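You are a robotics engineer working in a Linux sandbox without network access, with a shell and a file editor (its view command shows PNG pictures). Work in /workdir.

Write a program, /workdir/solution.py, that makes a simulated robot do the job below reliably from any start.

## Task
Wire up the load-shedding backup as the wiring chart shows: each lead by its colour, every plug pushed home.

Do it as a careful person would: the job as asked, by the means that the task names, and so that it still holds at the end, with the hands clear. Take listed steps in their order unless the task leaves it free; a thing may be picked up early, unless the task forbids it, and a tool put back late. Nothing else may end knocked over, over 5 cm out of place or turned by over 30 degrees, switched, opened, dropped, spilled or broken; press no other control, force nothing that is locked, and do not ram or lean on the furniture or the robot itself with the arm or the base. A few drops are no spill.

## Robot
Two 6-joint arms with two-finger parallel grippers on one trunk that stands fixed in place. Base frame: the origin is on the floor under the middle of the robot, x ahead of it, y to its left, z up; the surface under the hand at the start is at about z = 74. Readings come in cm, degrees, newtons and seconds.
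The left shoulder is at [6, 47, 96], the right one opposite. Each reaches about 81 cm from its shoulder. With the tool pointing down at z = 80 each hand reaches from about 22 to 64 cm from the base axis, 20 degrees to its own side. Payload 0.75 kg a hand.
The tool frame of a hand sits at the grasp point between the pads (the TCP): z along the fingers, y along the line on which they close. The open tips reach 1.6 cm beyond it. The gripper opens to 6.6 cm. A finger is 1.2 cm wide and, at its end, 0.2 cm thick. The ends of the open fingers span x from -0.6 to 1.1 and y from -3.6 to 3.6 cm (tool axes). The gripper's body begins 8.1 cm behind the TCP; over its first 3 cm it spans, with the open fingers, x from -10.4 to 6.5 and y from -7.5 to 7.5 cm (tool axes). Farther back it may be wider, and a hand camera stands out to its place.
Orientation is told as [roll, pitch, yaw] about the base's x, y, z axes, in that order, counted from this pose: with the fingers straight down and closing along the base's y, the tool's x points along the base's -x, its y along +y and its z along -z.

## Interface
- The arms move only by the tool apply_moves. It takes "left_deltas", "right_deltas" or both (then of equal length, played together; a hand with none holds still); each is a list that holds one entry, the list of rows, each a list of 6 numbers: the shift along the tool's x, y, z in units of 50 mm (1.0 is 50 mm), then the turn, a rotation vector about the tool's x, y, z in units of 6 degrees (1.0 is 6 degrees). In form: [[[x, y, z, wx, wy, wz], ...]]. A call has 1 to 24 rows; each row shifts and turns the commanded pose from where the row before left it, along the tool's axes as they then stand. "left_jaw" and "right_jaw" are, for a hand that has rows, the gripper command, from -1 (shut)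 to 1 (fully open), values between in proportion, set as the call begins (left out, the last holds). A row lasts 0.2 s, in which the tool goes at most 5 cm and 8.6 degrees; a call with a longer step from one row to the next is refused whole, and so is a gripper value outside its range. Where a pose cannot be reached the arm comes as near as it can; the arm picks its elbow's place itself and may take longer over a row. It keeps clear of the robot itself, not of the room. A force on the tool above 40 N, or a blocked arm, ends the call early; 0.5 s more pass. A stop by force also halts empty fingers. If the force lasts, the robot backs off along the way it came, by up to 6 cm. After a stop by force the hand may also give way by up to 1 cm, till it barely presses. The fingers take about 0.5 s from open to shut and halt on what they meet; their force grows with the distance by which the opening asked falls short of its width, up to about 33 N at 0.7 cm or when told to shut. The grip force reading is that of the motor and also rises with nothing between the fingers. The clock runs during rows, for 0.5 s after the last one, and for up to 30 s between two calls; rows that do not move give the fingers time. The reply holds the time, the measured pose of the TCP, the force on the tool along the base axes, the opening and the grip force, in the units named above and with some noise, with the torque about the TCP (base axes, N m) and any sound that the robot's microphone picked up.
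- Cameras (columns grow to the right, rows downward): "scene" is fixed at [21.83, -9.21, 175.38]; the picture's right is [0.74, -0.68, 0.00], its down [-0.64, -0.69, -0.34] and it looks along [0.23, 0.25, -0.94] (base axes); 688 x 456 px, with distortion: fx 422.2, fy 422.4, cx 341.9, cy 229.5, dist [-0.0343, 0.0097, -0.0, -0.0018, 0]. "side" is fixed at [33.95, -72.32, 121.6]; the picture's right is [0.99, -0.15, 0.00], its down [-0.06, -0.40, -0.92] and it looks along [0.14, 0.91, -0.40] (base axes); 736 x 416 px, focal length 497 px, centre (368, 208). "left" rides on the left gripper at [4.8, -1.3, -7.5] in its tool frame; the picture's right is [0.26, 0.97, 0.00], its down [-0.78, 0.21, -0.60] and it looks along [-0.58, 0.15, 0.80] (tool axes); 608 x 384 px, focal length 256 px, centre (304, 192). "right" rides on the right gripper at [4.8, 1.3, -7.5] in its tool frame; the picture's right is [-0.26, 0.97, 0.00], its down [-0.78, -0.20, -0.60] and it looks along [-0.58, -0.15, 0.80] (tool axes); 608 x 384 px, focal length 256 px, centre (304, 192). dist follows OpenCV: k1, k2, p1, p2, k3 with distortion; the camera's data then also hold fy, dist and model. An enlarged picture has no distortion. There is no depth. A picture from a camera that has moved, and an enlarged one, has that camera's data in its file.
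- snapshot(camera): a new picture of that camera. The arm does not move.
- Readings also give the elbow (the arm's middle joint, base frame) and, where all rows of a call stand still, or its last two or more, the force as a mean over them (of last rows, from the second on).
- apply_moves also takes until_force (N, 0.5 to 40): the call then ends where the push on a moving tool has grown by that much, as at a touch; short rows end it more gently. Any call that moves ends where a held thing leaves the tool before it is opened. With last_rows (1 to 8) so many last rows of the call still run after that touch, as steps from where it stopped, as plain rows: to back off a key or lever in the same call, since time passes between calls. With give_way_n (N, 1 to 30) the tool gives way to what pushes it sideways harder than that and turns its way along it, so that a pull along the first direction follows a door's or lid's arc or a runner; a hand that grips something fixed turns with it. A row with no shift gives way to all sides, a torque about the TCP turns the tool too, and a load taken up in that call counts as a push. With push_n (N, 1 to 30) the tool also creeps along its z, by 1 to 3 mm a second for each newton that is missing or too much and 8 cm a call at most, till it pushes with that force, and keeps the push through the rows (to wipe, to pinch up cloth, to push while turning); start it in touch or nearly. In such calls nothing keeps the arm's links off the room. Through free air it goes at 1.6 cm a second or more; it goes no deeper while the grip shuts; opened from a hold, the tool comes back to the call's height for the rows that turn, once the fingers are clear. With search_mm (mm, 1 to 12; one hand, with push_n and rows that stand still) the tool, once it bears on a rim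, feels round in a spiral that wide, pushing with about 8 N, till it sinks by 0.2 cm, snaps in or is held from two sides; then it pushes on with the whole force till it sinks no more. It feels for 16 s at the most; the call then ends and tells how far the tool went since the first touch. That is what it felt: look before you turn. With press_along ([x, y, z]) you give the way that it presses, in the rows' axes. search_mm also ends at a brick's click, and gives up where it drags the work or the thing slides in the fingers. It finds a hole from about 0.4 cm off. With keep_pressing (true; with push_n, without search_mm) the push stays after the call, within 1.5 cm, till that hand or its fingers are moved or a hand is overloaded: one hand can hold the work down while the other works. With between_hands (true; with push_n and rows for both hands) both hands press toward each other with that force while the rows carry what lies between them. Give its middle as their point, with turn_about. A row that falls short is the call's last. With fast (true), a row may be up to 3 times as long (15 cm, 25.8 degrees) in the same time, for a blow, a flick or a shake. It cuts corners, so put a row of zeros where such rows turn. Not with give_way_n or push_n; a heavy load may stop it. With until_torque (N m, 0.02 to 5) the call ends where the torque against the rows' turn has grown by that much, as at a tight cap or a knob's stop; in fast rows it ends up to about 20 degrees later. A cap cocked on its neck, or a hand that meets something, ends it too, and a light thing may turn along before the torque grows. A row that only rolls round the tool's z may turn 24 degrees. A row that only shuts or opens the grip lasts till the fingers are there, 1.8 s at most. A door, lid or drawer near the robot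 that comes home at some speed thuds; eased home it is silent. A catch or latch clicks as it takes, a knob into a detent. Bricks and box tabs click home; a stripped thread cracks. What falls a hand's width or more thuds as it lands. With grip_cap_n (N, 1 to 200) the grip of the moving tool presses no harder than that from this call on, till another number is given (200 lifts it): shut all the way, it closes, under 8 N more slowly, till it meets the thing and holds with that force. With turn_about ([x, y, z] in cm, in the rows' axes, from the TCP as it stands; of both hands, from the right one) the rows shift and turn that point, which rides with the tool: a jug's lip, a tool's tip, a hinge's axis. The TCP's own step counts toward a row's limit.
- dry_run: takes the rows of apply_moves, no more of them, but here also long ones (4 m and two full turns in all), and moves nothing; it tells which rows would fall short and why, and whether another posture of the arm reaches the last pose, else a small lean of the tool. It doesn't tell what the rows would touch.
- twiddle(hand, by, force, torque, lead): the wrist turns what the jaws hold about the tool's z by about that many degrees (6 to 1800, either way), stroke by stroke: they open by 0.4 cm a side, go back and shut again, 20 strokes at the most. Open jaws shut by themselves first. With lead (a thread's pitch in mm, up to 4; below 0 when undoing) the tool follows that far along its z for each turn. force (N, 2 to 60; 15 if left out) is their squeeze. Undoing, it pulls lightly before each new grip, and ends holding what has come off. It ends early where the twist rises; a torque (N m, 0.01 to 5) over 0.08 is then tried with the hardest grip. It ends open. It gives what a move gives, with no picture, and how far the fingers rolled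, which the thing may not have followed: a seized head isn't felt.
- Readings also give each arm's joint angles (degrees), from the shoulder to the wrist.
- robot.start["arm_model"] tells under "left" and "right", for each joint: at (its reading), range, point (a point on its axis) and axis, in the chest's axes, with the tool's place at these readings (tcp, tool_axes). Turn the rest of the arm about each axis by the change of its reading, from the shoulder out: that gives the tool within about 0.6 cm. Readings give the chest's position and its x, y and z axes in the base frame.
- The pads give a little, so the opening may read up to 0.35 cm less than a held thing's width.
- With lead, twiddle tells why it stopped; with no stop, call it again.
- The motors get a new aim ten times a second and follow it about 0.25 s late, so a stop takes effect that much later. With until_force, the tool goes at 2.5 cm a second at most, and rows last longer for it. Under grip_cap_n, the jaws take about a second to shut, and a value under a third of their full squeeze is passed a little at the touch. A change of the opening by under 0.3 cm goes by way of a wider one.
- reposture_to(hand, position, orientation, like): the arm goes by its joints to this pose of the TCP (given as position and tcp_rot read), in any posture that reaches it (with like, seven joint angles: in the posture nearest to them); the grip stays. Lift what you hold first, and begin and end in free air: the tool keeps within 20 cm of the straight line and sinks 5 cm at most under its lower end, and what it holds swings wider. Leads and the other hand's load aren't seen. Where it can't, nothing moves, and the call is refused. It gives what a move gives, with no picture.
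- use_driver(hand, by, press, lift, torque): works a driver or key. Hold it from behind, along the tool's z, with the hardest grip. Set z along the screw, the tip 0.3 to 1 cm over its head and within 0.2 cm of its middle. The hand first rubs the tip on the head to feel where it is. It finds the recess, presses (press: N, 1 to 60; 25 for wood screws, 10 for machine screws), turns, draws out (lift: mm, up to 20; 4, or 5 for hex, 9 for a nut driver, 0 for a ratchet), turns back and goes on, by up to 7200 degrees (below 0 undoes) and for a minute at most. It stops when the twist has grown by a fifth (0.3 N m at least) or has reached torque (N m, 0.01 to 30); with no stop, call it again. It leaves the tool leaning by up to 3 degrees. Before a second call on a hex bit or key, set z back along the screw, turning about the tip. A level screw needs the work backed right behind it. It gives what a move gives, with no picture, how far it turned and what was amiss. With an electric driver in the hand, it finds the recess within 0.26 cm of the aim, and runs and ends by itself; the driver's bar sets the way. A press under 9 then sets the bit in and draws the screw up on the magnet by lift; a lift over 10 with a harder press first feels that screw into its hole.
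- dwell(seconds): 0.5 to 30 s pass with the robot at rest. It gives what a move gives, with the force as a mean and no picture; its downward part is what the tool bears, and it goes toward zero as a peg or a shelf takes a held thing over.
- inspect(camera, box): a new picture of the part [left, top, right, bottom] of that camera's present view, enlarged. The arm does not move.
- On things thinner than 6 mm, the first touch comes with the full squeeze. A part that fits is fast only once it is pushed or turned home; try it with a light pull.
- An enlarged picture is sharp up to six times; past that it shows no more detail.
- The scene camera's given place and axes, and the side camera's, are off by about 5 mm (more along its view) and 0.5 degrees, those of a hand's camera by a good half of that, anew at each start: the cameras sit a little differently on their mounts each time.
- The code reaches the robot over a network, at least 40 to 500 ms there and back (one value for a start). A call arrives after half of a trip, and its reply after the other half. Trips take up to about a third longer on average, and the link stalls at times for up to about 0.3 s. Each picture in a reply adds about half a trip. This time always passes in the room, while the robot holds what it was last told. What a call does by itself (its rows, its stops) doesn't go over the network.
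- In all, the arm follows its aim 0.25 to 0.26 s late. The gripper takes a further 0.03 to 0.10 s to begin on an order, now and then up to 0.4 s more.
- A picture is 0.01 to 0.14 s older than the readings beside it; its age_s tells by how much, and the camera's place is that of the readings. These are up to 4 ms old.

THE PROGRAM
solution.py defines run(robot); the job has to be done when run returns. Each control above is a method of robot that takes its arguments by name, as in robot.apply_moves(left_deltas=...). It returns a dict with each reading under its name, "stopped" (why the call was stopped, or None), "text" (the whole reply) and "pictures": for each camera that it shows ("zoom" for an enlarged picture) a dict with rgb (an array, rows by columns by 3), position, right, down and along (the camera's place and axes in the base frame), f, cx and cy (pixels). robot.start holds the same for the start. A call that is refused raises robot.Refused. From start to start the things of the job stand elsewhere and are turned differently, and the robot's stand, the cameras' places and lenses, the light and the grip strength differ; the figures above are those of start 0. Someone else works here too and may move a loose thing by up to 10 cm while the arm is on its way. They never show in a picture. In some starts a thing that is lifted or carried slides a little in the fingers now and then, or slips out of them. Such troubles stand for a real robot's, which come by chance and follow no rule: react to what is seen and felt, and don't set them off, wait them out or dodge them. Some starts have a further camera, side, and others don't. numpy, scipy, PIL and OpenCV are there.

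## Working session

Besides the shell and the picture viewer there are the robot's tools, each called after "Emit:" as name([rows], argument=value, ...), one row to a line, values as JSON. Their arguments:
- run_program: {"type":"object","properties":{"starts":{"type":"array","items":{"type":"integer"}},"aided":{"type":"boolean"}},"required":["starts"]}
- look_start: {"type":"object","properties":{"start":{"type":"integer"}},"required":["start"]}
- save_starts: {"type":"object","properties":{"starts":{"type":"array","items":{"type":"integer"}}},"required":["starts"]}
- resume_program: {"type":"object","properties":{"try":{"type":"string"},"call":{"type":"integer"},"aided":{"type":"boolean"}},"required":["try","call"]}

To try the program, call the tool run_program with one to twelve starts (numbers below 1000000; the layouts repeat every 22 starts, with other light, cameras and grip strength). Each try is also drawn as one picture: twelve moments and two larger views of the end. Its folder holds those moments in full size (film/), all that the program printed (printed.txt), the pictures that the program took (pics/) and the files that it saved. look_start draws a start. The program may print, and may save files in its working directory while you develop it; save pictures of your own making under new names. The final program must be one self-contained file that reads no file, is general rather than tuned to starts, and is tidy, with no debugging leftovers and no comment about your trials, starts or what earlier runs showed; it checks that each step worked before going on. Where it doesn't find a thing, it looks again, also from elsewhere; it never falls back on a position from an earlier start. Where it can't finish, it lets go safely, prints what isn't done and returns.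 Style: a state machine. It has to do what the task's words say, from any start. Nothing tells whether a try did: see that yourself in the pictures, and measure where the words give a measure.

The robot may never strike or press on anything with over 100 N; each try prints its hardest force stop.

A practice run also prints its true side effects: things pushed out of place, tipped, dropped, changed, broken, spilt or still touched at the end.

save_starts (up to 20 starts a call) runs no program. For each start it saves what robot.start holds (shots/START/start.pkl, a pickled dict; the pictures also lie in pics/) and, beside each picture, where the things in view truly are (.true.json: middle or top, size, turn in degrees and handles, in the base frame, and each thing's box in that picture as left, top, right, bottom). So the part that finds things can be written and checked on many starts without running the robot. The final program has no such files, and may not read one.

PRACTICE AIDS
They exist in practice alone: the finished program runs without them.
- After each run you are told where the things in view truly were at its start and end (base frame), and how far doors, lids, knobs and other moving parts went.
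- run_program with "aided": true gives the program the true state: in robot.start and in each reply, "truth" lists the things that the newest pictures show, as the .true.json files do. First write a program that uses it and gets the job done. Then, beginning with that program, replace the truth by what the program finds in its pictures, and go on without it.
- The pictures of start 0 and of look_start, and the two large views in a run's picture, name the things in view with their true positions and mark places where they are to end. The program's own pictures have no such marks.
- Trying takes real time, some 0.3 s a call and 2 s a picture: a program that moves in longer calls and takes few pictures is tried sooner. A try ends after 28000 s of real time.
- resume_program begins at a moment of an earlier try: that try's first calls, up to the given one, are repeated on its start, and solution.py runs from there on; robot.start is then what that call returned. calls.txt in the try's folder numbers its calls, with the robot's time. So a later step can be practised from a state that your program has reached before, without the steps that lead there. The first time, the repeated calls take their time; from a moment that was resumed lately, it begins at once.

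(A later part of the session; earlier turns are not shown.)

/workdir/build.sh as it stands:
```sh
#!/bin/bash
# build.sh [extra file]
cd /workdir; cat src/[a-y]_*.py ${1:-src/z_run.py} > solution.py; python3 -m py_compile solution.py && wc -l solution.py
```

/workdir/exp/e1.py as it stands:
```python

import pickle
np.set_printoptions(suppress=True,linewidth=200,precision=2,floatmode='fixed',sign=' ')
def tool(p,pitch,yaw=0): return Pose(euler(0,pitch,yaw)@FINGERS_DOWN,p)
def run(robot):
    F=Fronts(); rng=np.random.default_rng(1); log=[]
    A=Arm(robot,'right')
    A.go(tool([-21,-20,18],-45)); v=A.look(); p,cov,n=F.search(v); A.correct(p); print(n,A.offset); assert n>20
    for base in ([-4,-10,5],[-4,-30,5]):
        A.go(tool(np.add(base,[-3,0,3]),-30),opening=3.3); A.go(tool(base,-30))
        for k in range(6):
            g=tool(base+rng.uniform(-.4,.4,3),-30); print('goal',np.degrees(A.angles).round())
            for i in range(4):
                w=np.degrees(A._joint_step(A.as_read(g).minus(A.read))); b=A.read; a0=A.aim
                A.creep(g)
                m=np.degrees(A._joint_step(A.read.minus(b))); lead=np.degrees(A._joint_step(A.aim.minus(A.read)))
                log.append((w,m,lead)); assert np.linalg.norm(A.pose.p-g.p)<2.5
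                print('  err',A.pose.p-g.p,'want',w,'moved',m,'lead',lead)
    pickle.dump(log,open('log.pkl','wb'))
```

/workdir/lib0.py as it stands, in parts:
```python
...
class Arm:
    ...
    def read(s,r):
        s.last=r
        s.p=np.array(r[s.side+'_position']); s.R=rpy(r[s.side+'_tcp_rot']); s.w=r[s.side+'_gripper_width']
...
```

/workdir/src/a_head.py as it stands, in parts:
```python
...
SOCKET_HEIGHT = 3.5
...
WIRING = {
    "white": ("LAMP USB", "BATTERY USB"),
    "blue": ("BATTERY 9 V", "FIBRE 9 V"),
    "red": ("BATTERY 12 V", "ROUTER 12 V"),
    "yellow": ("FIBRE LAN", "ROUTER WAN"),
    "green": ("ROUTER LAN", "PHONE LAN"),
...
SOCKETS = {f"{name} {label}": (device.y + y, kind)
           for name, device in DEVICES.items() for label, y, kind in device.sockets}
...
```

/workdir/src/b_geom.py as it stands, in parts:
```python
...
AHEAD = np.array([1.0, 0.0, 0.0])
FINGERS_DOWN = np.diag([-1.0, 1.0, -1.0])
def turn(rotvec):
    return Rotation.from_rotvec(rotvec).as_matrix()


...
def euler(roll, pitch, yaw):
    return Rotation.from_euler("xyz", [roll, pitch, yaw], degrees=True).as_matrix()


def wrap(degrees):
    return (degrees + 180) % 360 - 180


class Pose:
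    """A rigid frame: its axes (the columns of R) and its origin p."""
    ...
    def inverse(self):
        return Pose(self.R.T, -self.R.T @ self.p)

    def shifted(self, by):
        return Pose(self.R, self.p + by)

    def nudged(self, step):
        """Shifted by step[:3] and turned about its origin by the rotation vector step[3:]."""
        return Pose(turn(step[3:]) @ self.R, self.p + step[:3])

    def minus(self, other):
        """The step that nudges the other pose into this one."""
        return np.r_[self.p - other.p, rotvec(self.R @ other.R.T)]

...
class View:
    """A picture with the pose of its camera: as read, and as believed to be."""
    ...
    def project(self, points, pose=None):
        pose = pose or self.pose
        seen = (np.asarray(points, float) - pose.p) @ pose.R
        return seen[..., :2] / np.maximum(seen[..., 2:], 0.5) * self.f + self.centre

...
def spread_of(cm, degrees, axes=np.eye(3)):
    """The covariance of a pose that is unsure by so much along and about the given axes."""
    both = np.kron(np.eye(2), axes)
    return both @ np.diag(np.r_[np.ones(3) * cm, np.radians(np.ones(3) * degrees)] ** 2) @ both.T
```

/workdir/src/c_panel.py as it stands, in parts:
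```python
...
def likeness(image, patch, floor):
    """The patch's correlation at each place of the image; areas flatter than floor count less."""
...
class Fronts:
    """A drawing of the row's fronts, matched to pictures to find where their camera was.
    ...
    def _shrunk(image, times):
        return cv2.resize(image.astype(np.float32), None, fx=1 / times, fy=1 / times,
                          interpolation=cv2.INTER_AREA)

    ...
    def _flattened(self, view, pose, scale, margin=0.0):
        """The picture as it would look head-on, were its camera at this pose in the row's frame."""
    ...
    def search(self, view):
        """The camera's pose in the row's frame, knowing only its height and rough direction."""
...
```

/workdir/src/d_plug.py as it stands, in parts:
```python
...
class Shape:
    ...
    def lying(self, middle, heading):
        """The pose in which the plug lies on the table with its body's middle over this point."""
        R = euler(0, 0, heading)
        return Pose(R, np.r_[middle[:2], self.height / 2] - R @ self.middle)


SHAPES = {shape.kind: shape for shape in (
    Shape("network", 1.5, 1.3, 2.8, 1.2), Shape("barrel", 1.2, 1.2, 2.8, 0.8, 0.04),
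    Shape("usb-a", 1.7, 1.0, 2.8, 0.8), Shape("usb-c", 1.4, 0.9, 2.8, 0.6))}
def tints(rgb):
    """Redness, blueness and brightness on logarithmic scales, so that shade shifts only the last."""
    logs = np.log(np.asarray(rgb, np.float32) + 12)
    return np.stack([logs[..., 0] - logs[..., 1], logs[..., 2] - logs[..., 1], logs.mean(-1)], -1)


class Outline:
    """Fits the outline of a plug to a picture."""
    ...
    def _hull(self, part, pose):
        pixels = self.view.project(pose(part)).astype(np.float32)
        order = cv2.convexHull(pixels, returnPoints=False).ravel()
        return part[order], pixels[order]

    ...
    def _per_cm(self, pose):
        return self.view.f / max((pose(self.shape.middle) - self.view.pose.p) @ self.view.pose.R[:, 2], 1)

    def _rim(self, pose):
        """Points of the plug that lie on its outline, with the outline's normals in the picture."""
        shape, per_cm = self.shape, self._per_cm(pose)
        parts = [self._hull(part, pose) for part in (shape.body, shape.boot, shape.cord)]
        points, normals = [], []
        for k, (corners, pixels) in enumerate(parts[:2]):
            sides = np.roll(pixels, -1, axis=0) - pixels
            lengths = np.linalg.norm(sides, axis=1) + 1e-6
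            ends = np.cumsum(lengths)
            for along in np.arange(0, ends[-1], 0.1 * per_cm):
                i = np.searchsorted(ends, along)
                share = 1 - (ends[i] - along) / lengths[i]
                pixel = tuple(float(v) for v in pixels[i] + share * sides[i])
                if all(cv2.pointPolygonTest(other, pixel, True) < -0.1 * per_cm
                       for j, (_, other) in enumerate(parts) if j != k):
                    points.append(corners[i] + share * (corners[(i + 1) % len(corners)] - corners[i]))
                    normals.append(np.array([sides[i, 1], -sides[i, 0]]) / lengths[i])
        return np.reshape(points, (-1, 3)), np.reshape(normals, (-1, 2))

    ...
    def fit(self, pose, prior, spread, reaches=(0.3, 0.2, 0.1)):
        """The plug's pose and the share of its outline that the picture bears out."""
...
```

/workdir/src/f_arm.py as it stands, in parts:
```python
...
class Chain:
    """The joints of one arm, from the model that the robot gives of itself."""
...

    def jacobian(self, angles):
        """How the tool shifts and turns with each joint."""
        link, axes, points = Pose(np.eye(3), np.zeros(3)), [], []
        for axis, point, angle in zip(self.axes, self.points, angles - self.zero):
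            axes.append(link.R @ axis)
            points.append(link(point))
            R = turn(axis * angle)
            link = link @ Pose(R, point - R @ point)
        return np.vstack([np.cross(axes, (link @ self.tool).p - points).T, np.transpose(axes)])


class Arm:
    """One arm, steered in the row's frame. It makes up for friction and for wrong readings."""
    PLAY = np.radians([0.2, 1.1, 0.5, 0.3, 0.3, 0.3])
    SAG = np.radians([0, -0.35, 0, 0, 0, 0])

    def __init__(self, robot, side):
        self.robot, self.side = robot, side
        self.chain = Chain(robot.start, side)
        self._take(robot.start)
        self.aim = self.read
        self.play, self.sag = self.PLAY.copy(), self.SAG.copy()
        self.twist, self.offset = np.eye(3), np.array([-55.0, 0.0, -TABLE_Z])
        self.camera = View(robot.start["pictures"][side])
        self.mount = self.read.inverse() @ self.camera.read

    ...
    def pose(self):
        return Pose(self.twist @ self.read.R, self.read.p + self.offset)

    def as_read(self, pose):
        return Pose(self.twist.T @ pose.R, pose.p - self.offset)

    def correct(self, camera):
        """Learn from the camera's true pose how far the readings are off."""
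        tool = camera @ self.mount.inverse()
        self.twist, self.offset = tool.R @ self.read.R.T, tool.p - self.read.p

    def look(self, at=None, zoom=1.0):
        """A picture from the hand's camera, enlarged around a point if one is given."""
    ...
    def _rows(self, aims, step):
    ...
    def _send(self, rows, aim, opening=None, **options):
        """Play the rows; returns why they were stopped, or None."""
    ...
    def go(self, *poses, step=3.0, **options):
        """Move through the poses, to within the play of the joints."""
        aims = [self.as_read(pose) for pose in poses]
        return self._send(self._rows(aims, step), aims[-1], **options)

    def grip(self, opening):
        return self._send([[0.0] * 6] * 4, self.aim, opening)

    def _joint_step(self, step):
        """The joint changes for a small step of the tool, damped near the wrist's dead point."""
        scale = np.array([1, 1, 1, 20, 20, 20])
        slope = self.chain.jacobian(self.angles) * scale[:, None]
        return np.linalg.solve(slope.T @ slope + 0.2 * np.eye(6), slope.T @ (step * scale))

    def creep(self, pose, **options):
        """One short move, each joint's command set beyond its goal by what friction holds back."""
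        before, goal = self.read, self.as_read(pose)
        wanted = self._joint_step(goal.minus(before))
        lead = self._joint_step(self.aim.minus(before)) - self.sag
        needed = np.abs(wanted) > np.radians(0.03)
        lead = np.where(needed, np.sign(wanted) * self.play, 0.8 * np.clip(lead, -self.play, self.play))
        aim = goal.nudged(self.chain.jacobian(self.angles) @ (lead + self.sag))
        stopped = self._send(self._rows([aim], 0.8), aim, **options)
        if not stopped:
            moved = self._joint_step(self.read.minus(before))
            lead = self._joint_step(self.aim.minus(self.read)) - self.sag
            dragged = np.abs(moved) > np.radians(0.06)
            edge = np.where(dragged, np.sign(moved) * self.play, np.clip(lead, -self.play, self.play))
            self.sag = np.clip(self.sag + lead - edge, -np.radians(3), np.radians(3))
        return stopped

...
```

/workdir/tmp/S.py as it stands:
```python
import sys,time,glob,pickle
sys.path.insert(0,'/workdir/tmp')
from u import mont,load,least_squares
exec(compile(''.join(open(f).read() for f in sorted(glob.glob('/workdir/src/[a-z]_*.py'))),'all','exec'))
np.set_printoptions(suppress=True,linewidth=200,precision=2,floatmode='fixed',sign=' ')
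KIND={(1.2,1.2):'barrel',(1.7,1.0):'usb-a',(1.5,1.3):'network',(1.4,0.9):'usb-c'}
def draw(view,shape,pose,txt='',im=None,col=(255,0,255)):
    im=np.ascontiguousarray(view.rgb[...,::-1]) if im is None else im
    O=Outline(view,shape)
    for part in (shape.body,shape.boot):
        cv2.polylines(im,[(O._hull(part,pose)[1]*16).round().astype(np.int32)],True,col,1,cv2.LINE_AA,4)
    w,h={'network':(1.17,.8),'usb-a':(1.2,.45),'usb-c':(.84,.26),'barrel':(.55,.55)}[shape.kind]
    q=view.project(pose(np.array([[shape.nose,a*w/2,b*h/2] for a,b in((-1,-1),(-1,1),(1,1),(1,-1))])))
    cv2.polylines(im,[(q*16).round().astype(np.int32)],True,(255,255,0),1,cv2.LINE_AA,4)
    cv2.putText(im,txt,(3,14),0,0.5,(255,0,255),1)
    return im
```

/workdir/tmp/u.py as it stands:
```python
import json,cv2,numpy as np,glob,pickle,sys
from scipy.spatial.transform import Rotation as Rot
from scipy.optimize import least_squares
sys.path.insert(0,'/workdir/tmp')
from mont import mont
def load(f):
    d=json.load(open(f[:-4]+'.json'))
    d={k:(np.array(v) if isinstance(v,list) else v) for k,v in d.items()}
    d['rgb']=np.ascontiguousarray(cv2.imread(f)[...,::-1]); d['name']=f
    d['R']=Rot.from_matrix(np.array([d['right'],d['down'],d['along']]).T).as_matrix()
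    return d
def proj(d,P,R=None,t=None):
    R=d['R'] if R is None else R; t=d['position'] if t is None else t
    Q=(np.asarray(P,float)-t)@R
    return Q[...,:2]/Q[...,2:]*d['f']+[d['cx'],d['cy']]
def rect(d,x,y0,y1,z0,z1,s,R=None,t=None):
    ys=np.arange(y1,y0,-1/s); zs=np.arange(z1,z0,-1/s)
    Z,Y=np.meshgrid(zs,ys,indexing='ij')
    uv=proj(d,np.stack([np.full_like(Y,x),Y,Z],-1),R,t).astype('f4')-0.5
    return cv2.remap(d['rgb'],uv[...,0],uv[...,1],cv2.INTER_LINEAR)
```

```bash
cd /workdir && python3 - <<'E'
s=open('src/f_arm.py').read()
old=s[s.index("    def jacobian(self, angles):"):s.index("class Arm:")]
new='''    def forward(self, angles):
        """The tool's pose, and how it shifts and turns with each joint."""
        link, axes, points = Pose(np.eye(3), np.zeros(3)), [], []
        for axis, point, angle in zip(self.axes, self.points, angles - self.zero):
            axes.append(link.R @ axis)
            points.append(link(point))
            R = turn(axis * angle)
            link = link @ Pose(R, point - R @ point)
        tool = link @ self.tool
        return tool, np.vstack([np.cross(axes, tool.p - points).T, np.transpose(axes)])

    def step(self, angles, step):
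        """The joint changes for a small step of the tool, damped near the wrist's dead point."""
        scale = np.array([1, 1, 1, 20, 20, 20])
        slope = self.forward(angles)[1] * scale[:, None]
        return np.linalg.solve(slope.T @ slope + 0.2 * np.eye(6), slope.T @ (step * scale))

    def solve(self, pose):
        """The joint angles for a pose, elbow up and wrist bent down; None if out of reach."""
        angles = np.radians([0, 20, 90, 0, 60, 0])
        angles[0] = self.zero[0]
        for _ in range(60):
            miss = pose.minus(self.forward(angles)[0])
            if np.linalg.norm(miss[:3]) < 0.05 and np.linalg.norm(miss[3:]) < 0.004:
                return angles
            change = self.step(angles, miss)
            angles = angles + change / max(1, np.abs(change).max() / 0.3)
        return None


'''
s=s.replace(old,new)
old=s[s.index("    def _joint_step(self, step):"):s.index("    def creep(")]
s=s.replace(old,'''    def _joint_step(self, step):
        return self.chain.step(self.angles, step)

''').replace("self.chain.jacobian(self.angles)","self.chain.forward(self.angles)[1]")
open('src/f_arm.py','w').write(s)
E
cat > tmp/t_reach.py <<'E'
from S import *
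import json
def tool(p,pitch,yaw=0,roll=0): return Pose(euler(roll,0,yaw)@euler(0,pitch,0)@FINGERS_DOWN,p)
for s in range(22):
    st=pickle.load(open(f'shots/{s}/start.pkl','rb'))
    T={}
    for f in glob.glob(f'shots/{s}/pics/*.true.json'):
        j=json.load(open(f)); j=j if isinstance(j,list) else j.get('things',j)
        for t in j: T[t['name']]=t
    if s==0: print([ (k,v.get('centre'),v.get('size')) for k,v in T.items() if 'plug' not in k and 'lead' not in k])
    fb=[v for k,v in T.items() if 'fibre' in k.lower()]
    if not fb: print(s,'no fibre',list(T)); continue
    c=fb[0]['centre']; x=c[0]-min(fb[0]['size'][:2])/2; y=c[1]
    C={a:Chain(st,a) for a in('left','right')}; out=[]
    for name in ['BATTERY 12 V','FIBRE 9 V','FIBRE LAN','ROUTER 12 V','ROUTER WAN']:
        Y=y+SOCKETS[name][0]; a='left' if Y>0 else 'right'
        for pitch in range(-25,-70,-5):
            R=tool([0,0,0],pitch).R
            q=C[a].solve(Pose(R,np.array([x-1.7,Y,77.5])-1.1*R[:,2]))
            if q is not None and np.degrees(q[1])<66: break
        out.append(f'{a[0]}{Y:5.1f}:{pitch}')
    print(s,'x %.1f'%x,*out)
E
python3 tmp/t_reach.py
```

```text
[]
0 no fibre ['blue lead', 'blue plug', 'white lead', 'white plug', 'red lead', 'red plug', 'green lead', 'green plug', 'yellow lead', 'yellow plug']
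1 no fibre ['blue lead', 'blue plug', 'white lead', 'white plug', 'red lead', 'red plug', 'green lead', 'green plug', 'yellow lead', 'yellow plug']
2 no fibre ['blue lead', 'blue plug', 'white lead', 'white plug', 'red lead', 'red plug', 'green lead', 'green plug', 'yellow lead', 'yellow plug']
3 no fibre ['blue lead', 'blue plug', 'white lead', 'white plug', 'red lead', 'red plug', 'green lead', 'green plug', 'yellow lead', 'yellow plug']
4 no fibre ['blue lead', 'blue plug', 'white lead', 'white plug', 'red lead', 'red plug', 'green lead', 'green plug', 'yellow lead', 'yellow plug']
5 no fibre ['blue lead', 'blue plug', 'white lead', 'white plug', 'red lead', 'red plug', 'green lead', 'green plug', 'yellow lead', 'yellow plug']
6 no fibre ['blue lead', 'blue plug', 'white lead', 'white plug', 'red lead', 'red plug', 'green lead', 'green plug', 'yellow lead', 'yellow plug']
7 no fibre ['blue lead', 'blue plug', 'white lead', 'white plug', 'red lead', 'red plug', 'green lead', 'green plug', 'yellow lead', 'yellow plug']
8 no fibre ['blue lead', 'blue plug', 'white lead', 'white plug', 'red lead', 'red plug', 'green lead', 'green plug', 'yellow lead', 'yellow plug']
9 no fibre ['blue lead', 'blue plug', 'white lead', 'white plug', 'red lead', 'red plug', 'green lead', 'green plug', 'yellow lead', 'yellow plug', 'wiring chart']
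10 no fibre ['blue lead', 'blue plug', 'white lead', 'white plug', 'red lead', 'red plug', 'green lead', 'green plug', 'yellow lead', 'yellow plug']
11 no fibre ['blue lead', 'blue plug', 'white lead', 'white plug', 'red lead', 'red plug', 'green lead', 'green plug', 'yellow lead', 'yellow plug']
12 no fibre ['blue lead', 'blue plug', 'white lead', 'white plug', 'red lead', 'red plug', 'green lead', 'green plug', 'yellow lead', 'yellow plug']
13 no fibre ['blue lead', 'blue plug', 'white lead', 'white plug', 'red lead', 'red plug', 'green lead', 'green plug', 'yellow lead', 'yellow plug']
14 no fibre ['blue lead', 'blue plug', 'white lead', 'white plug', 'red lead', 'red plug', 'green lead', 'green plug', 'yellow lead', 'yellow plug', 'wiring chart']
15 no fibre ['blue lead', 'blue plug', 'white lead', 'white plug', 'red lead', 'red plug', 'green lead', 'green plug', 'yellow lead', 'yellow plug']
16 no fibre ['blue lead', 'blue plug', 'white lead', 'white plug', 'red lead', 'red plug', 'green lead', 'green plug', 'yellow lead', 'yellow plug']
17 no fibre ['blue lead', 'blue plug', 'white lead', 'white plug', 'red lead', 'red plug', 'green lead', 'green plug', 'yellow lead', 'yellow plug']
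18 no fibre ['blue lead', 'blue plug', 'white lead', 'white plug', 'red lead', 'red plug', 'green lead', 'green plug', 'yellow lead', 'yellow plug']
19 no fibre ['blue lead', 'blue plug', 'white lead', 'white plug', 'red lead', 'red plug', 'green lead', 'green plug', 'yellow lead', 'yellow plug']
20 no fibre ['blue lead', 'blue plug', 'white lead', 'white plug', 'red lead', 'red plug', 'green lead', 'green plug', 'yellow lead', 'yellow plug']
21 no fibre ['blue lead', 'blue plug', 'white lead', 'white plug', 'red lead', 'red plug', 'green lead', 'green plug', 'yellow lead', 'yellow plug']
```

```bash
cd /workdir && cat > tmp/t_reach.py <<'E'
from S import *
import json
def tool(p,pitch,yaw=0,roll=0): return Pose(euler(roll,0,yaw)@euler(0,pitch,0)@FINGERS_DOWN,p)
F=Fronts(); sheet=cv2.GaussianBlur(F._shrunk(F.sheet,6),(0,0),1); hp=lambda a:a-cv2.GaussianBlur(a,(0,0),5)
rows={}
for s in range(22):
    st=pickle.load(open(f'shots/{s}/start.pkl','rb')); best=[]
    for x in np.arange(44,66,.5):
        tot=0
        for cam,pic in st['pictures'].items():
            if cam not in('scene','side'): continue
            v=View(pic); fl=F._flattened(v,v.read.shifted([-x,0,-74]),4,16)[60:-60]
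            tot=tot+np.maximum(likeness(hp(fl),hp(sheet),3),0)**2
        r,c=np.unravel_index(tot.argmax(),tot.shape); best.append((tot.max()**.5,x,16-c/4))
    sc,x,y=max(best); rows[s]=(x,y)
    C={a:Chain(st,a) for a in('left','right')}; out=[]
    for name in ['BATTERY 12 V','FIBRE 9 V','FIBRE LAN','ROUTER 12 V','ROUTER WAN']:
        Y=y+SOCKETS[name][0]; a='left' if Y>0 else 'right'
        for pitch in range(-25,-70,-5):
            R=tool([0,0,0],pitch).R
            q=C[a].solve(Pose(R,np.array([x-1.7,Y,77.5])-1.1*R[:,2]))
            if q is not None and np.degrees(q[1])<66: break
        out.append(f'{a[0]}{Y:.0f}:{pitch}')
    print(s,'%.2f x %.1f y %.1f'%(sc,x,y),*out)
pickle.dump(rows,open('tmp/rows.pkl','wb'))
E
python3 tmp/t_reach.py
```

```text
0 0.59 x 59.5 y 9.0 l22:-25 l12:-25 l6:-30 r-4:-40 r-10:-25
1 0.71 x 53.5 y -10.5 l3:-25 r-8:-25 r-14:-25 r-23:-25 r-29:-25
2 0.60 x 54.5 y 0.2 l14:-25 l3:-25 r-3:-25 r-12:-25 r-18:-25
3 0.54 x 55.0 y 10.2 l24:-25 l13:-25 l7:-25 r-2:-25 r-8:-25
4 0.45 x 53.5 y -1.8 l12:-25 l1:-25 r-5:-25 r-14:-25 r-20:-25
5 0.66 x 54.5 y -10.5 l3:-25 r-8:-25 r-14:-25 r-23:-25 r-29:-25
6 0.59 x 54.0 y 3.2 l17:-25 l6:-25 l0:-30 r-9:-25 r-15:-25
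7 0.67 x 53.0 y 3.8 l17:-25 l7:-25 l1:-25 r-9:-25 r-15:-25
8 0.57 x 53.5 y -11.0 l2:-25 r-8:-25 r-14:-25 r-24:-25 r-30:-25
9 0.41 x 54.5 y -1.8 l12:-25 l1:-30 r-5:-25 r-14:-25 r-20:-25
10 0.58 x 54.0 y -7.2 l6:-25 r-4:-25 r-10:-25 r-20:-25 r-26:-25
11 0.53 x 53.5 y 3.5 l17:-25 l6:-25 l0:-30 r-9:-25 r-15:-25
12 0.63 x 55.0 y 0.5 l14:-25 l4:-25 r-2:-25 r-12:-25 r-18:-25
13 0.66 x 54.5 y -5.0 l8:-25 r-2:-25 r-8:-25 r-18:-25 r-24:-25
14 0.37 x 48.0 y 0.0 l14:-25 l3:-25 r-3:-25 r-12:-25 r-18:-25
15 0.56 x 54.0 y -5.8 l8:-25 r-3:-25 r-9:-25 r-18:-25 r-24:-25
16 0.60 x 54.5 y -0.8 l13:-25 l2:-25 r-4:-25 r-13:-25 r-19:-25
17 0.67 x 54.0 y -11.0 l2:-25 r-8:-25 r-14:-25 r-24:-25 r-30:-25
18 0.61 x 49.0 y 8.8 l22:-25 l12:-25 l6:-25 r-4:-25 r-10:-25
19 0.42 x 54.0 y -1.0 l12:-25 l2:-25 r-4:-25 r-14:-25 r-20:-25
20 0.74 x 53.5 y 9.0 l22:-25 l12:-25 l6:-25 r-4:-25 r-10:-25
21 0.64 x 48.5 y 9.2 l23:-25 l12:-25 l6:-25 r-3:-25 r-9:-25
```

```bash
cd /workdir
sed -i 's/for base in (\[-4,-10,5\],\[-4,-30,5\]):/for base in ([-5,-17,5],[-4,-38,5]):/' exp/e1.py && ./build.sh exp/e1.py
```

```text
664 solution.py
```

Emit:
run_program(starts=[0])

```text
start 0: the program ran to its end; ended at 84 s after 54 calls; force stops 0; side effects: none; picture: runs/013_start0/film.png
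truly, at the start (base frame, cm): blue lead middle [36.6, 37.5, 74.2]; blue plug middle [47.6, 43.4, 74.6], turned -83.0 degrees; blue plug middle [48.7, 34.3, 74.6], turned -83.0 degrees; white lead middle [35.6, 20.7, 74.2]; white plug middle [44.6, 27.9, 74.4], turned -81.0 degrees; white plug middle [48.9, 19.3, 74.5], turned -75.0 degrees; red lead middle [29.7, 18.4, 74.3]; red plug middle [40.6, 23.7, 74.6], turned -85.0 degrees; red plug middle [41.7, 16.6, 74.6], turned -77.0 degrees; green lead middle [38.1, -7.3, 74.3]; green plug middle [49.1, -1.1, 74.6], turned -82.0 degrees; green plug middle [50.4, -10.2, 74.6], turned -82.0 degrees; yellow lead middle [36.9, -12.3, 74.3]; yellow plug middle [48.2, -6.5, 74.6], turned -84.0 degrees; yellow plug middle [49.1, -15.6, 74.6], turned -84.0 degrees
truly, at the end (base frame, cm): blue lead middle [36.6, 37.5, 74.2]; blue plug middle [47.6, 43.4, 74.6], turned -83.0 degrees; blue plug middle [48.7, 34.3, 74.6], turned -83.0 degrees; white lead middle [35.6, 20.7, 74.2]; white plug middle [44.6, 27.9, 74.4], turned -81.0 degrees; white plug middle [48.9, 19.3, 74.5], turned -75.0 degrees; red lead middle [29.7, 18.4, 74.3]; red plug middle [40.6, 23.7, 74.6], turned -85.0 degrees; red plug middle [41.7, 16.6, 74.6], turned -77.0 degrees; green lead middle [38.1, -7.3, 74.3]; green plug middle [49.1, -1.1, 74.6], turned -82.0 degrees; green plug middle [50.4, -10.2, 74.6], turned -82.0 degrees; yellow lead middle [36.9, -12.3, 74.3]; yellow plug middle [48.2, -6.5, 74.6], turned -84.0 degrees; yellow plug middle [49.1, -15.6, 74.6], turned -84.0 degrees
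-0.13  0.78]
  err [ 0.05 -0.02 -0.15] want [-0.15  0.16  0.21 -0.74 -0.66  0.55] moved [-0.23  0.35  0.34 -1.61 -1.21  1.36] lead [-0.25  0.49  0.63 -1.22 -0.15  0.77]
  err [-0.00  0.06  0.16] want [ 0.09 -0.19 -0.14  0.78  0.56 -0.72] moved [ 0.09 -0.37 -0.22  1.44  0.73 -1.64] lead [ 0.14 -1.51 -0.32 -1.35  0.29  1.16]
  err [-0.06  0.06 -0.15] want [-0.01  0.19  0.07 -0.74 -0.16  0.99] moved [ 0.03  0.32  0.25 -1.11 -0.53  1.61] lead [ 0.06  0.58  0.48 -1.62  0.09  1.19]
goal [ 26.00  34.00 101.00 -36.00  20.00  58.00]
  err [ 0.02 -0.04  0.08] want [-0.27 -1.49  1.67 -0.21 -0.10 -0.16] moved [-0.27 -1.62  1.76 -0.83 -0.12 -0.19] lead [-0.28 -1.49  0.30 -0.84  0.17  0.43]
  err [-0.00 -0.08  0.01] want [-0.01  0.13 -0.13  0.68  0.05 -0.04] moved [-0.09  0.14 -0.37  1.60  0.56 -0.23] lead [-0.16  0.70 -0.48 -1.20  0.27  0.67]
  err [-0.06  0.08 -0.19] want [ 0.08 -0.01  0.23 -0.93 -0.50  0.21] moved [ 0.08  0.15  0.44 -1.20 -1.07  0.45] lead [ 0.23  0.33  0.29 -1.68  0.26  1.17]
  err [ 0.21  0.16  0.41] want [-0.00 -0.15 -0.21  0.20  0.57 -0.17] moved [ 0.18 -0.36 -0.74  0.19  1.18 -0.34] lead [ 0.00 -1.59 -0.25 -1.05  0.26  0.70]
goal [ 26.00  32.00 102.00 -36.00  21.00  57.00]
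  err [-0.01 -0.10 -0.15] want [-0.34  0.79  0.12 -0.17 -0.81  0.24] moved [-0.50  0.89  0.39 -0.81 -1.38  0.94] lead [-0.25  0.56  0.39 -1.13  0.26  0.68]
  err [ 0.12  0.07  0.15] want [ 0.16 -0.08 -0.31  0.61  0.58 -0.69] moved [ 0.25 -0.03 -0.90  1.32  1.35 -1.38] lead [ 0.05 -1.66 -0.06 -1.35  0.10  0.87]
  err [ 0.01 -0.08  0.05] want [-0.09 -0.05  0.58 -0.78 -0.76  0.76] moved [-0.18 -0.18  0.84 -1.47 -1.06  1.35] lead [-0.27 -1.51  0.66 -1.40 -0.17  1.01]
  err [-0.01  0.09 -0.08] want [ 0.08  0.14 -0.26  0.60  0.30 -0.51] moved [ 0.13  0.31 -0.50  1.40  0.49 -1.23] lead [ 0.08  0.53 -0.11 -1.63  0.25  1.16]
goal [ 25.00  33.00 102.00 -36.00  20.00  56.00]
  err [-0.00 -0.10 -0.06] want [ 0.32  0.00 -0.72  0.13  0.62  0.00] moved [ 0.20  0.07 -0.76  0.41  0.71 -0.27] lead [ 0.19  0.25 -0.08 -1.85  0.15  1.41]
  err [ 0.29  0.12  0.46] want [ 0.12 -0.06  0.03 -0.30 -0.09  0.28] moved [ 0.16 -0.36 -0.17 -1.26 -0.26  0.93] lead [ 0.14 -1.59  0.15 -1.49 -0.26  1.36]
  err [-0.20 -0.31 -0.45] want [-0.04  0.31  0.19  0.95  0.17 -0.64] moved [-0.39  0.64  0.42  1.95  0.12 -1.75] lead [ 0.07  0.37  0.83 -1.92  0.37  1.89]
  err [ 0.04  0.10  0.15] want [ 0.34 -0.30 -0.25 -1.01  0.05  1.11] moved [ 0.54 -0.41 -0.21 -2.26  0.05  2.68] lead [ 0.26 -1.64 -0.31 -1.22  0.44  0.83]
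```

```bash
cd /workdir && d=$(ls -d runs/*_start0 | tail -1); cut -c1-190 $d/printed.txt | sed 's/  */ /g;s/0\././g' | sed -n '1,21p;32,46p'
```

```text
53 [-58.73 -9.79 -74.35]
goal [ 47.00 52.00 64.00 -3.00 46.00 65.00]
 err [-.11 .09 -.20] want [ .08 1.64 -1.91 .23 .16 -.18] moved [ .04 1.98 -2.45 1.23 .51 -1.05] lead [ .23 .47 -.14 -.66 .05 .50]
 err [-.04 -.10 -.19] want [ .04 -.30 .42 -.97 -.28 .82] moved [ .07 -.32 .96 -1.61 -.72 1.41] lead [ .20 -1.68 .27 -.67 -.05 .57]
 err [ .08 .10 .26] want [-.03 .03 -.56 .62 .46 -.56] moved [ .03 .15 -1.32 .73 1.20 -.55] lead [-.26 .42 -.00 -.20 -.18 -.02]
 err [ .02 -.10 -.31] want [-.06 -.11 .74 -.12 -.73 .01] moved [-.13 .06 1.12 -.54 -1.31 -.17] lead [-.20 -1.95 .62 -.42 -.21 .24]
goal [ 47.00 54.00 63.00 -31.00 45.00 64.00]
 err [ .15 .38 1.92] want [-.57 -.67 .17 .58 .24 -.47] moved [-.53 -2.40 -.13 1.37 .76 -.77] lead [-.23 -1.95 .08 -.41 .24 .31]
 err [ .05 -.21 .07] want [-.04 1.79 .17 -.76 -.45 .28] moved [-.16 1.72 .20 -.92 -.26 .63] lead [-.11 .55 .67 -.80 -.38 .51]
 err [-.11 .11 -.04] want [ .12 .21 -.28 .19 -.08 -.39] moved [ .23 .18 -.17 .31 -.22 -.53] lead [ .18 .58 -.46 -.31 -.23 .04]
 err [ .18 -.07 .18] want [-.10 .03 -.12 -.12 .14 .14] moved [-.17 .02 -.35 -.50 .35 .34] lead [-.15 .38 -.24 -.51 .17 .42]
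goal [ 46.00 53.00 62.00 -3.00 46.00 64.00]
 err [-.16 .19 -.16] want [ .20 -.11 .27 .39 -.07 -.12] moved [ .30 .07 .12 .97 -.12 -.60] lead [ .14 -1.79 .90 -.49 -.38 .28]
 err [ .43 .08 1.83] want [-.11 -.17 .14 -.58 .05 .47] moved [-.28 -1.88 .22 -.83 .16 .54] lead [-.09 -1.97 .24 -.69 .34 .58]
 err [ .11 .45 .63] want [ .17 1.72 -.10 .26 -.11 -.09] moved [ .41 1.62 -1.01 .31 .18 -.05] lead [ .07 .40 -.01 -.10 -.48 -.12]
 err [ .11 .04 -.06] want [-.24 .17 .76 -.00 -.22 -.10] moved [-.33 .24 .87 -.14 -.84 -.04] lead [-.24 .42 .75 -.03 -.41 -.21]
goal [ 46.00 53.00 63.00 -3.00 45.00 64.00]
 err [-.16 .00 -.30] want [ .78 -.55 .90 -.38 .47 1.07] moved [ .85 -.22 .71 .05 .75 1.32] lead [ .10 -2.08 .87 -.41 -.05 .09]
 err [ .01 -.06 -.05] want [-.07 -.29 .13 -.37 -.25 -.29] moved [-.20 -.37 .31 -.04 -.49 -1.29] lead [-.18 -1.98 .65 -.70 -.41 .45]
 err [ .04 .02 .25] want [ .13 .07 -.19 -.32 .23 .98] moved [ .18 -.15 -.17 -.53 .34 1.68] lead [ .18 .45 -.38 -.46 .11 .32]
 err [-.37 -.24 -2.07] want [-.04 .23 -.02 .22 -.10 -.71] moved [ .00 2.35 -.33 .32 -.42 -.86] lead [-.26 .77 -.45 .13 .04 -.28]
goal [ 26.00 33.00 102.00 -36.00 2.00 57.00]
 err [-.65 -.12 -.46] want [-.30 -.16 .42 -1.35 -.17 .89] moved [-.54 -.44 1.97 -.50 -1.64 1.26] lead [-.02 -1.72 .52 -1.75 .20 1.26]
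 err [-.06 .16 .07] want [ .23 .28 -1.56 -.95 1.48 -.28] moved [ .46 .26 -1.70 -.73 1.79 -.96] lead [ .12 .54 -.36 -1.73 .42 1.04]
 err [ .05 -.04 .02] want [-.25 .06 .12 -.15 -.35 .56] moved [-.28 .07 .04 -.26 -.26 .88] lead [-.25 .53 .70 -1.61 -.26 1.31]
 err [-.04 .10 -.03] want [ .04 -.02 .07 .11 -.09 -.32] moved [ .10 .00 .08 .41 -.19 -.37] lead [ .08 .29 .68 -1.29 -.15 .74]
goal [ 26.00 33.00 102.00 -37.00 2.00 58.00]
 err [ .03 .11 .14] want [ .12 -.09 -.37 .25 .52 -.40] moved [ .27 -.17 -.51 .09 .72 -.18] lead [-.07 -1.56 -.22 -1.11 .25 .47]
 err [-.04 -.08 -.19] want [-.15 .08 .13 .15 -.20 -.21] moved [-.26 .29 .11 .53 -.22 -.63] lead [-.36 .45 .77 -1.49 -.32 .87]
 err [-.02 -.00 .03] want [ .11 -.21 .02 -.38 .02 .41] moved [ .17 -.28 .20 -1.22 -.13 1.10] lead [-.03 -1.67 .47 -1.23 -.09 .76]
 err [ .16 -.17 .06] want [-.06 .08 -.19 .84 .15 -.69] moved [-.30 .10 -.33 .75 .15 -.75] lead [-.18 .51 -.40 -.57 .52 .26]
goal [ 26.00 33.00 102.00 -37.00 2.00 57.00]
 err [-.06 .07 .15] want [ .16 1.20 -1.37 .58 .20 -.52] moved [ .30 1.05 -1.60 1.33 .88 -1.09] lead [ .07 .66 -.20 -1.29 -.13 .78]
 err [ .05 -.02 -.15] want [-.15 .16 .21 -.74 -.66 .55] moved [-.23 .35 .34 -1.61 -1.21 1.36] lead [-.25 .49 .63 -1.22 -.15 .77]
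 err [-.00 .06 .16] want [ .09 -.19 -.14 .78 .56 -.72] moved [ .09 -.37 -.22 1.44 .73 -1.64] lead [ .14 -1.51 -.32 -1.35 .29 1.16]
 err [-.06 .06 -.15] want [-.01 .19 .07 -.74 -.16 .99] moved [ .03 .32 .25 -1.11 -.53 1.61] lead [ .06 .58 .48 -1.62 .09 1.19]
```

```bash
cd /workdir && python3 - <<'E'
s=open('src/f_arm.py').read()
s=s[:s.index("    def _joint_step(self, step):")]+'''    def glide(self, pose, **options):
        """Go on in the direction of the last move: friction then keeps the lag as it is."""
        aim = self.as_read(pose).nudged(self.aim.minus(self.read))
        return self._send(self._rows([aim], 0.4), aim, **options)
'''
s=s.replace('''    PLAY = np.radians([0.2, 1.1, 0.5, 0.3, 0.3, 0.3])
    SAG = np.radians([0, -0.35, 0, 0, 0, 0])
''','').replace("        self.play, self.sag = self.PLAY.copy(), self.SAG.copy()\n","")
open('src/f_arm.py','w').write(s)
s=open('src/d_plug.py').read()
s=s.replace('''    def _rim(self, pose):''','''    def overlap(self, pose, mask):
        """How well the plug at this pose covers the mask's pixels near it, from 0 to 1."""
        shape = self.shape
        radius = min(round(2.8 * self._per_cm(pose)), 400)
        corner = self.view.project(pose(shape.middle)).round().astype(int) - radius
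        low = np.maximum(corner, 0)
        high = np.minimum(corner + 2 * radius + 1, mask.shape[::-1])
        if (high - low < radius).any():
            return 0.0
        plug, near = np.zeros((2, *(high - low)[::-1]), np.uint8)
        for part in (shape.body, shape.boot, shape.cord):
            pixels = np.clip(self._hull(part, pose)[1] - low, -2000, 2000)
            cv2.fillConvexPoly(plug, (pixels * 8).round().astype(np.int32), 1, shift=3)
        cv2.circle(near, tuple((corner + radius - low).tolist()), radius, 1, -1)
        seen = mask[low[1]:high[1], low[0]:high[0]]
        return np.count_nonzero(plug & seen & near) / max(np.count_nonzero((plug | seen) & near), 1)

    def climb(self, pose, mask, steps):
        """Nudge the plug by the given steps, then by halves of them, while its overlap grows."""
        centre = Pose(np.eye(3), self.shape.middle)
        best = self.overlap(pose, mask)
        for size in (1, 1, 1, 0.5, 0.5):
            for step in (*steps, *-np.array(steps)):
                trial = (pose @ centre).nudged(size * np.array(step)) @ centre.inverse()
                score = self.overlap(trial, mask)
                if score > best:
                    best, pose = score, trial
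        return pose, best

    def _rim(self, pose):''')
open('src/d_plug.py','w').write(s)
E
cat > src/e_find.py <<'E'

@dataclass
class Sighting:
    """A plug seen lying on the table."""
    colour: str
    shape: Shape
    pose: Pose
    score: float

    @property
    def middle(self):
        return self.pose(self.shape.middle)


class Scene:
    """What one picture shows of the leads on the table in front of the row."""
    DEPTH = 30.0

    def __init__(self, view):
        self.view = view
        rows, columns = np.indices(view.rgb.shape[:2])
        rays = np.dstack([(np.dstack([columns, rows]) - view.centre) / view.f, np.ones(rows.shape)])
        rays = rays @ view.pose.R.T
        self.range = (view.pose.p[2] - 0.6) / np.maximum(-rays[..., 2], 1e-3)
        self.ground = view.pose.p + rays * self.range[..., None]
        self.zone = (self.ground[..., 0] < 0.5) & (self.ground[..., 0] > -self.DEPTH) & (self.range < 60)
        colours = tints(cv2.GaussianBlur(view.rgb, (0, 0), 0.8))
        table = colours[self.zone] if self.zone.any() else colours.reshape(-1, 3)
        table = np.median(table[table[:, 2] >= np.percentile(table[:, 2], 40)], axis=0)
        red, blue, bright = np.moveaxis(colours - table, -1, 0)
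        self.masks = {colour: mask.astype(np.uint8) for colour, mask in {
            "white": (blue > 0.11) & (blue < 0.5) & (abs(red + 0.1) < 0.15) & (bright > -0.1),
            "blue": (blue > 0.55) & (red < -0.27),
            "red": red > 0.55,
            "yellow": (blue < -0.48) & (red > -0.25) & (red < 0.45),
            "green": (red < -0.42) & (blue < 0.1),
        }.items()}

    def _thick_spots(self, colour):
        """Places on the table where the colour is wider than a cord."""
        thickness = cv2.distanceTransform(self.masks[colour], cv2.DIST_L2, 5)
        thickness = thickness * self.range / self.view.f * self.zone
        for _ in range(5):
            peak = np.unravel_index(thickness.argmax(), thickness.shape)
            if thickness[peak] < 0.42:
                break
            if thickness[peak] < 1.4:
                yield self.ground[peak]
            thickness[np.linalg.norm(self.ground - self.ground[peak], axis=2) < 2.8] = 0

    def _plug_at(self, spot, colour, shape):
        outline, mask = Outline(self.view, shape), self.masks[colour]
        guesses = [shape.lying(spot + along * euler(0, 0, heading)[:, 0], heading)
                   for heading in range(0, 360, 20) for along in (-0.3, 0.5)]
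        guess = max(guesses, key=lambda pose: outline.overlap(pose, mask))
        steps = np.diag([0.2, 0.2, 0, 0, 0, np.radians(6)])[[0, 1, 5]]
        guess = outline.climb(guess, mask, steps)[0]
        pose, support = outline.fit(guess, guess, spread_of([1, 1, 0.6], [2.5, 2.5, 15]))
        return Sighting(colour, shape, pose, min(support, outline.overlap(pose, mask) + 0.1))

    def plugs(self, colour):
        """The plugs of this colour that lie in view, the clearest first."""
        kinds = {SOCKETS[socket][1] for socket in WIRING[colour]}
        found = [max((self._plug_at(spot, colour, SHAPES[kind]) for kind in sorted(kinds)),
                     key=lambda plug: plug.score) for spot in self._thick_spots(colour)]
        return sorted((plug for plug in found if plug.score > 0.55), key=lambda plug: -plug.score)
E
cat > tmp/t_det.py <<'E'
from S import *
F=Fronts(); bad=0;tot=0
for s in [0,1,2,4,11,14,17,18]:
    st,L=pickle.load(open(f'runs/010_start{s}/log.pkl','rb'))
    truth=[t for t in st['truth'] if 'plug' in t['name']]; cor={}
    for l in L:
        if l['tag']=='far':
            v=View(l['pic']); v.pose=v.read.shifted([0,0,-74]); p,cov,n=F.search(v); dR=p.R@v.read.R.T
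            cor[l['side']]=dR,p.p-dR@(v.read.p-l['p'])-l['p']
    row=-np.mean([c[1] for c in cor.values()],0); line=''
    for i,l in enumerate(L):
        if l['tag'] in('near','hover'):
            v=View(l['pic']); dR,off=cor[l['side']]; v.pose=Pose(dR@v.read.R,l['p']+off+dR@(v.read.p-l['p']))
            t0=time.time(); S=Scene(v); line+=f" |{l['tag'][0]}"
            for c in (WIRING if l['tag']=='near' else [l['truth']['name'].split()[0]]):
                for g in S.plugs(c):
                    t=min((t for t in truth if c in t['name']),key=lambda t:np.linalg.norm(t['centre'][:2]-(g.middle+row)[:2]))
                    e=np.linalg.norm(t['centre'][:2]-(g.middle+row)[:2]); dy=wrap(g.pose.heading-t['yaw']-90)
                    ok=e<2.5 and abs(dy)<12 and KIND[tuple(t['size'][:2])]==g.shape.kind
                    line+=f' {c[0]}{g.score*100:.0f}'+('' if ok else f'!({e:.1f},{dy:.0f},{g.shape.kind})')
    print(s,line)
E
time python3 tmp/t_det.py
```

```text
0  |n w100 w99 r94 r88 y93!(2.6,-3,network) g91 g84!(1.9,-16,network) |h b100 |h w100 |h r100 |n y96 |h g100 |h y99 |h y100
1  |n w98 b93 b93 r97 |h w97 |h b100 |h b100 |n w100 r99 r97 y66 y57!(2.1,-15,network) g96 g96 |h g87 |h g90 |h y79
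2  |n w100!(2.7,1,usb-a) w97!(2.9,4,usb-c) b90 b81 r91 r81!(3.9,-1,barrel) |h b100 |h w100 |h r100 |n r96 r95!(2.8,-1,barrel) y91 y88 g97 g97 |h g100 |h g100 |h y100
4  |n w91 b82 b75 r96 r79 |h w100 |h w100 |h r100 |n w96!(4.7,11,usb-c) r66!(3.6,-3,barrel) y93 y93 g96 g94 |h g100 |h y100 |h y100
11  |n w99 w98 w80!(1.1,179,usb-c) b79 b78 r94 r90 g98 g76 |h b100 |h w100 |h b100 |n r97 r96 y94 y87 g100 g75 |h g100 |h y100 |h y100
14  |n w98 w83!(0.5,0,usb-c) b94 b93 r90 r83 |h b100 |h w97 |h b100 |n r99 r89 r77!(1.3,-179,barrel) y96 y89 g98 g97 |h g98 |h y100 |h y97
17  |n w94!(2.6,-0,usb-c) w85!(3.0,-3,usb-a) b86 b78 r94 |h w68!(1.3,0,usb-a) |h b80 |h b84 |n w91!(1.8,3,usb-c) r98 r96 y96 y89 g96 g94 |h r100 |h y100 |h g90
18  |n w100 w100!(1.2,-2,usb-a) b80 b79 r97 r83 g91 |h w76 |h w91 |h r100 |n r80!(2.5,3,barrel) y97 y95 g98 g94 |h g88 |h y92 |h y99
real	1m9.956s
user	1m7.649s
sys	0m1.842s
```

```bash
cd /workdir && cat > exp/e2.py <<'E'

import pickle,sys
sys.path.insert(0,'/workdir/tmp')
np.set_printoptions(suppress=True,precision=2,linewidth=200)
def tool(p,pitch,yaw=0): return Pose(euler(0,pitch,yaw)@FINGERS_DOWN,p)
def ang(P): return Rotation.from_matrix(P.R).as_euler('xyz',degrees=True).round(1)
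def extra(A):
    for l in A.reply['text'].split('\n'):
        if not l.startswith(('left_','right_','chest','time_s','truth')) and l.strip(): print('   >',l[:400])
LOG=[]
def truth(A,colour,near):
    T=[t for t in A.reply.get('truth',[]) if t['name']==colour+' plug']
    if T:
        t=min(T,key=lambda t:np.linalg.norm(np.array(t['centre'])-A.read.p)); return t['centre'],t['yaw']+90,t['tilt']
def one(F,A,colour,socket,near,pitch=-28):
    y,kind=SOCKETS[socket]; sh=SHAPES[kind]; s,c=np.sin(np.radians(-pitch)),np.cos(np.radians(-pitch))
    grasp=tool([-0.9-1.6*s-0.6*c,0,1.6*c+0.6*s-sh.height/2],pitch)
    P=sh.lying(np.array(near[:2]),near[2])
    A.go((P@grasp).shifted([0,0,11]),(P@grasp).shifted([0,0,5]),opening=3.3)
    v=A.look(P(sh.middle),1.8); g=min(Scene(v).plugs(colour),key=lambda g:np.linalg.norm(g.middle-P(sh.middle)))
    print('hover',g.shape.kind,round(g.score,2),g.pose.p,ang(g.pose)); A.offset[2]-=g.pose.p[2]-sh.height/2
    P=sh.lying(g.middle,g.pose.heading); G=P@grasp; back=-G.R[:,2]
    A.go(G.shifted(back*5)); A.go(G.shifted(back*3.6),step=1); A.glide(G.shifted(back*1.8)); print(' err',A.pose.p-G.shifted(back*1.8).p)
    v=A.look(P(sh.middle),2.5); Q,sup=Outline(v,sh).fit(P,P,spread_of([1,1,.6],[2.5,2.5,10]),(.5,.3,.2,.1)); LOG.append(('low',kind,v.rgb,v.f,v.centre,v.pose.R,v.pose.p,Q.R,Q.p))
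    print('low',round(sup,2),Q.p-P.p,ang(Q)); A.offset[2]-=Q.p[2]-sh.height/2
    G=sh.lying(Q(sh.middle),Q.heading)@grasp
    A.glide(G.shifted(back*0.7)); print(' err',A.pose.p-G.shifted(back*.7).p,A.force)
    st=A.glide(A.pose.shifted(G.p-A.pose.p+[0,0,-.5]),until_force=3); print('touch',st,A.pose.p-G.p,A.force)
    st=A.grip(0); print('grip',st,A.width,A.pose.p-G.p,A.force)
    A.go(A.pose.shifted([0,0,4]),step=1)
    S=Pose(np.eye(3),[0,y,SOCKET_HEIGHT]); held=grasp.inverse()
    def at(gap): return S.shifted([-gap-sh.nose,0,0])@held.inverse()
    def measure(tag):
        nonlocal held
        v=A.look(); p,cov,n=F.fit(v,v.pose,spread_of(.7,1.5),(1.0,0.4,0.2)); d=(p@A.mount.inverse()).minus(A.pose)
        print(' panel',n,d[:3],np.degrees(d[3:]),'sd',np.sqrt(np.diag(cov))[:3]); LOG.append(('panel',kind,v.rgb,v.f,v.centre,p.R,p.p,None,None))
        if n>5: A.correct(p)
        P=A.pose@held; v=A.look(P(sh.middle),3)
        Q,sup=Outline(v,sh).fit(P,P,spread_of([.5,.4,.5],[1,6,1],P.R),(.4,.25,.15,.1)); held=A.pose.inverse()@Q
        LOG.append((tag,kind,v.rgb,v.f,v.centre,v.pose.R,v.pose.p,Q.R,Q.p))
        print(tag,round(sup,2),'in hand',(grasp@held).p,ang(grasp@held),'nose',Q([sh.nose,0,0])-S.p,ang(Q))
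    A.go(at(6).shifted([0,0,2]),at(6)); A.go(at(4.5),step=1); measure('stage'); 
    A.glide(at(2.5)); print(' err',A.pose.p-at(2.5).p); measure('2.5')
    A.glide(at(1.2)); print(' err',A.pose.p-at(1.2).p); measure('1.2')
    A.glide(at(0.3)); print(' err',A.pose.p-at(0.3).p,A.force); p0=A.pose; a0=A.aim
    way=(A.aim.R.T@A.twist.T@AHEAD).tolist()
    st=A._send([[0.]*6]*3,A.aim,push_n=15,search_mm=4,press_along=way); print('push',st,A.pose.p-p0.p,A.force,A.reply['time_s']); extra(A)
    measure('in'); print(truth(A,colour,0))
    p1=A.pose; A._send([[0.]*6]*3,A.aim); print('still',A.pose.p-p1.p,A.force); extra(A)
    A.aim=A.read; A.grip(3.0); print('open',A.pose.p-p1.p,A.force); measure('open')
    A.go(A.pose.shifted([-1,0,4]),A.pose.shifted([-6,0,12]))
def run(robot):
    F=Fronts(); T=[t for t in robot.start['truth'] if 'plug' in t['name']]
    try:
      for side,sg,jobs in (('right',-1,[('green','ROUTER LAN',1),('green','PHONE LAN',0)]),('left',1,[('red','BATTERY 12 V',1)])):
        A=Arm(robot,side)
        A.go(tool([-21,20*sg,18],-45)); v=A.look(); p,cov,n=F.search(v); A.correct(p); print(n,A.offset); assert n>20
        for colour,socket,k in jobs:
            print('=====',colour,socket)
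            t=sorted((t for t in T if colour in t['name']),key=lambda t:t['centre'][1])[k]
            if k==0: t=min((t for t in A.reply['truth'] if t['name']==colour+' plug'),key=lambda t:t['centre'][2])
            one(F,A,colour,socket,[*(t['centre']+A.offset)[:2],t['yaw']+90])
        A.go(tool([-25,32*sg,24],-10))
    finally: pickle.dump(LOG,open('log.pkl','wb'))
E
./build.sh exp/e2.py
```

```text
776 solution.py
```

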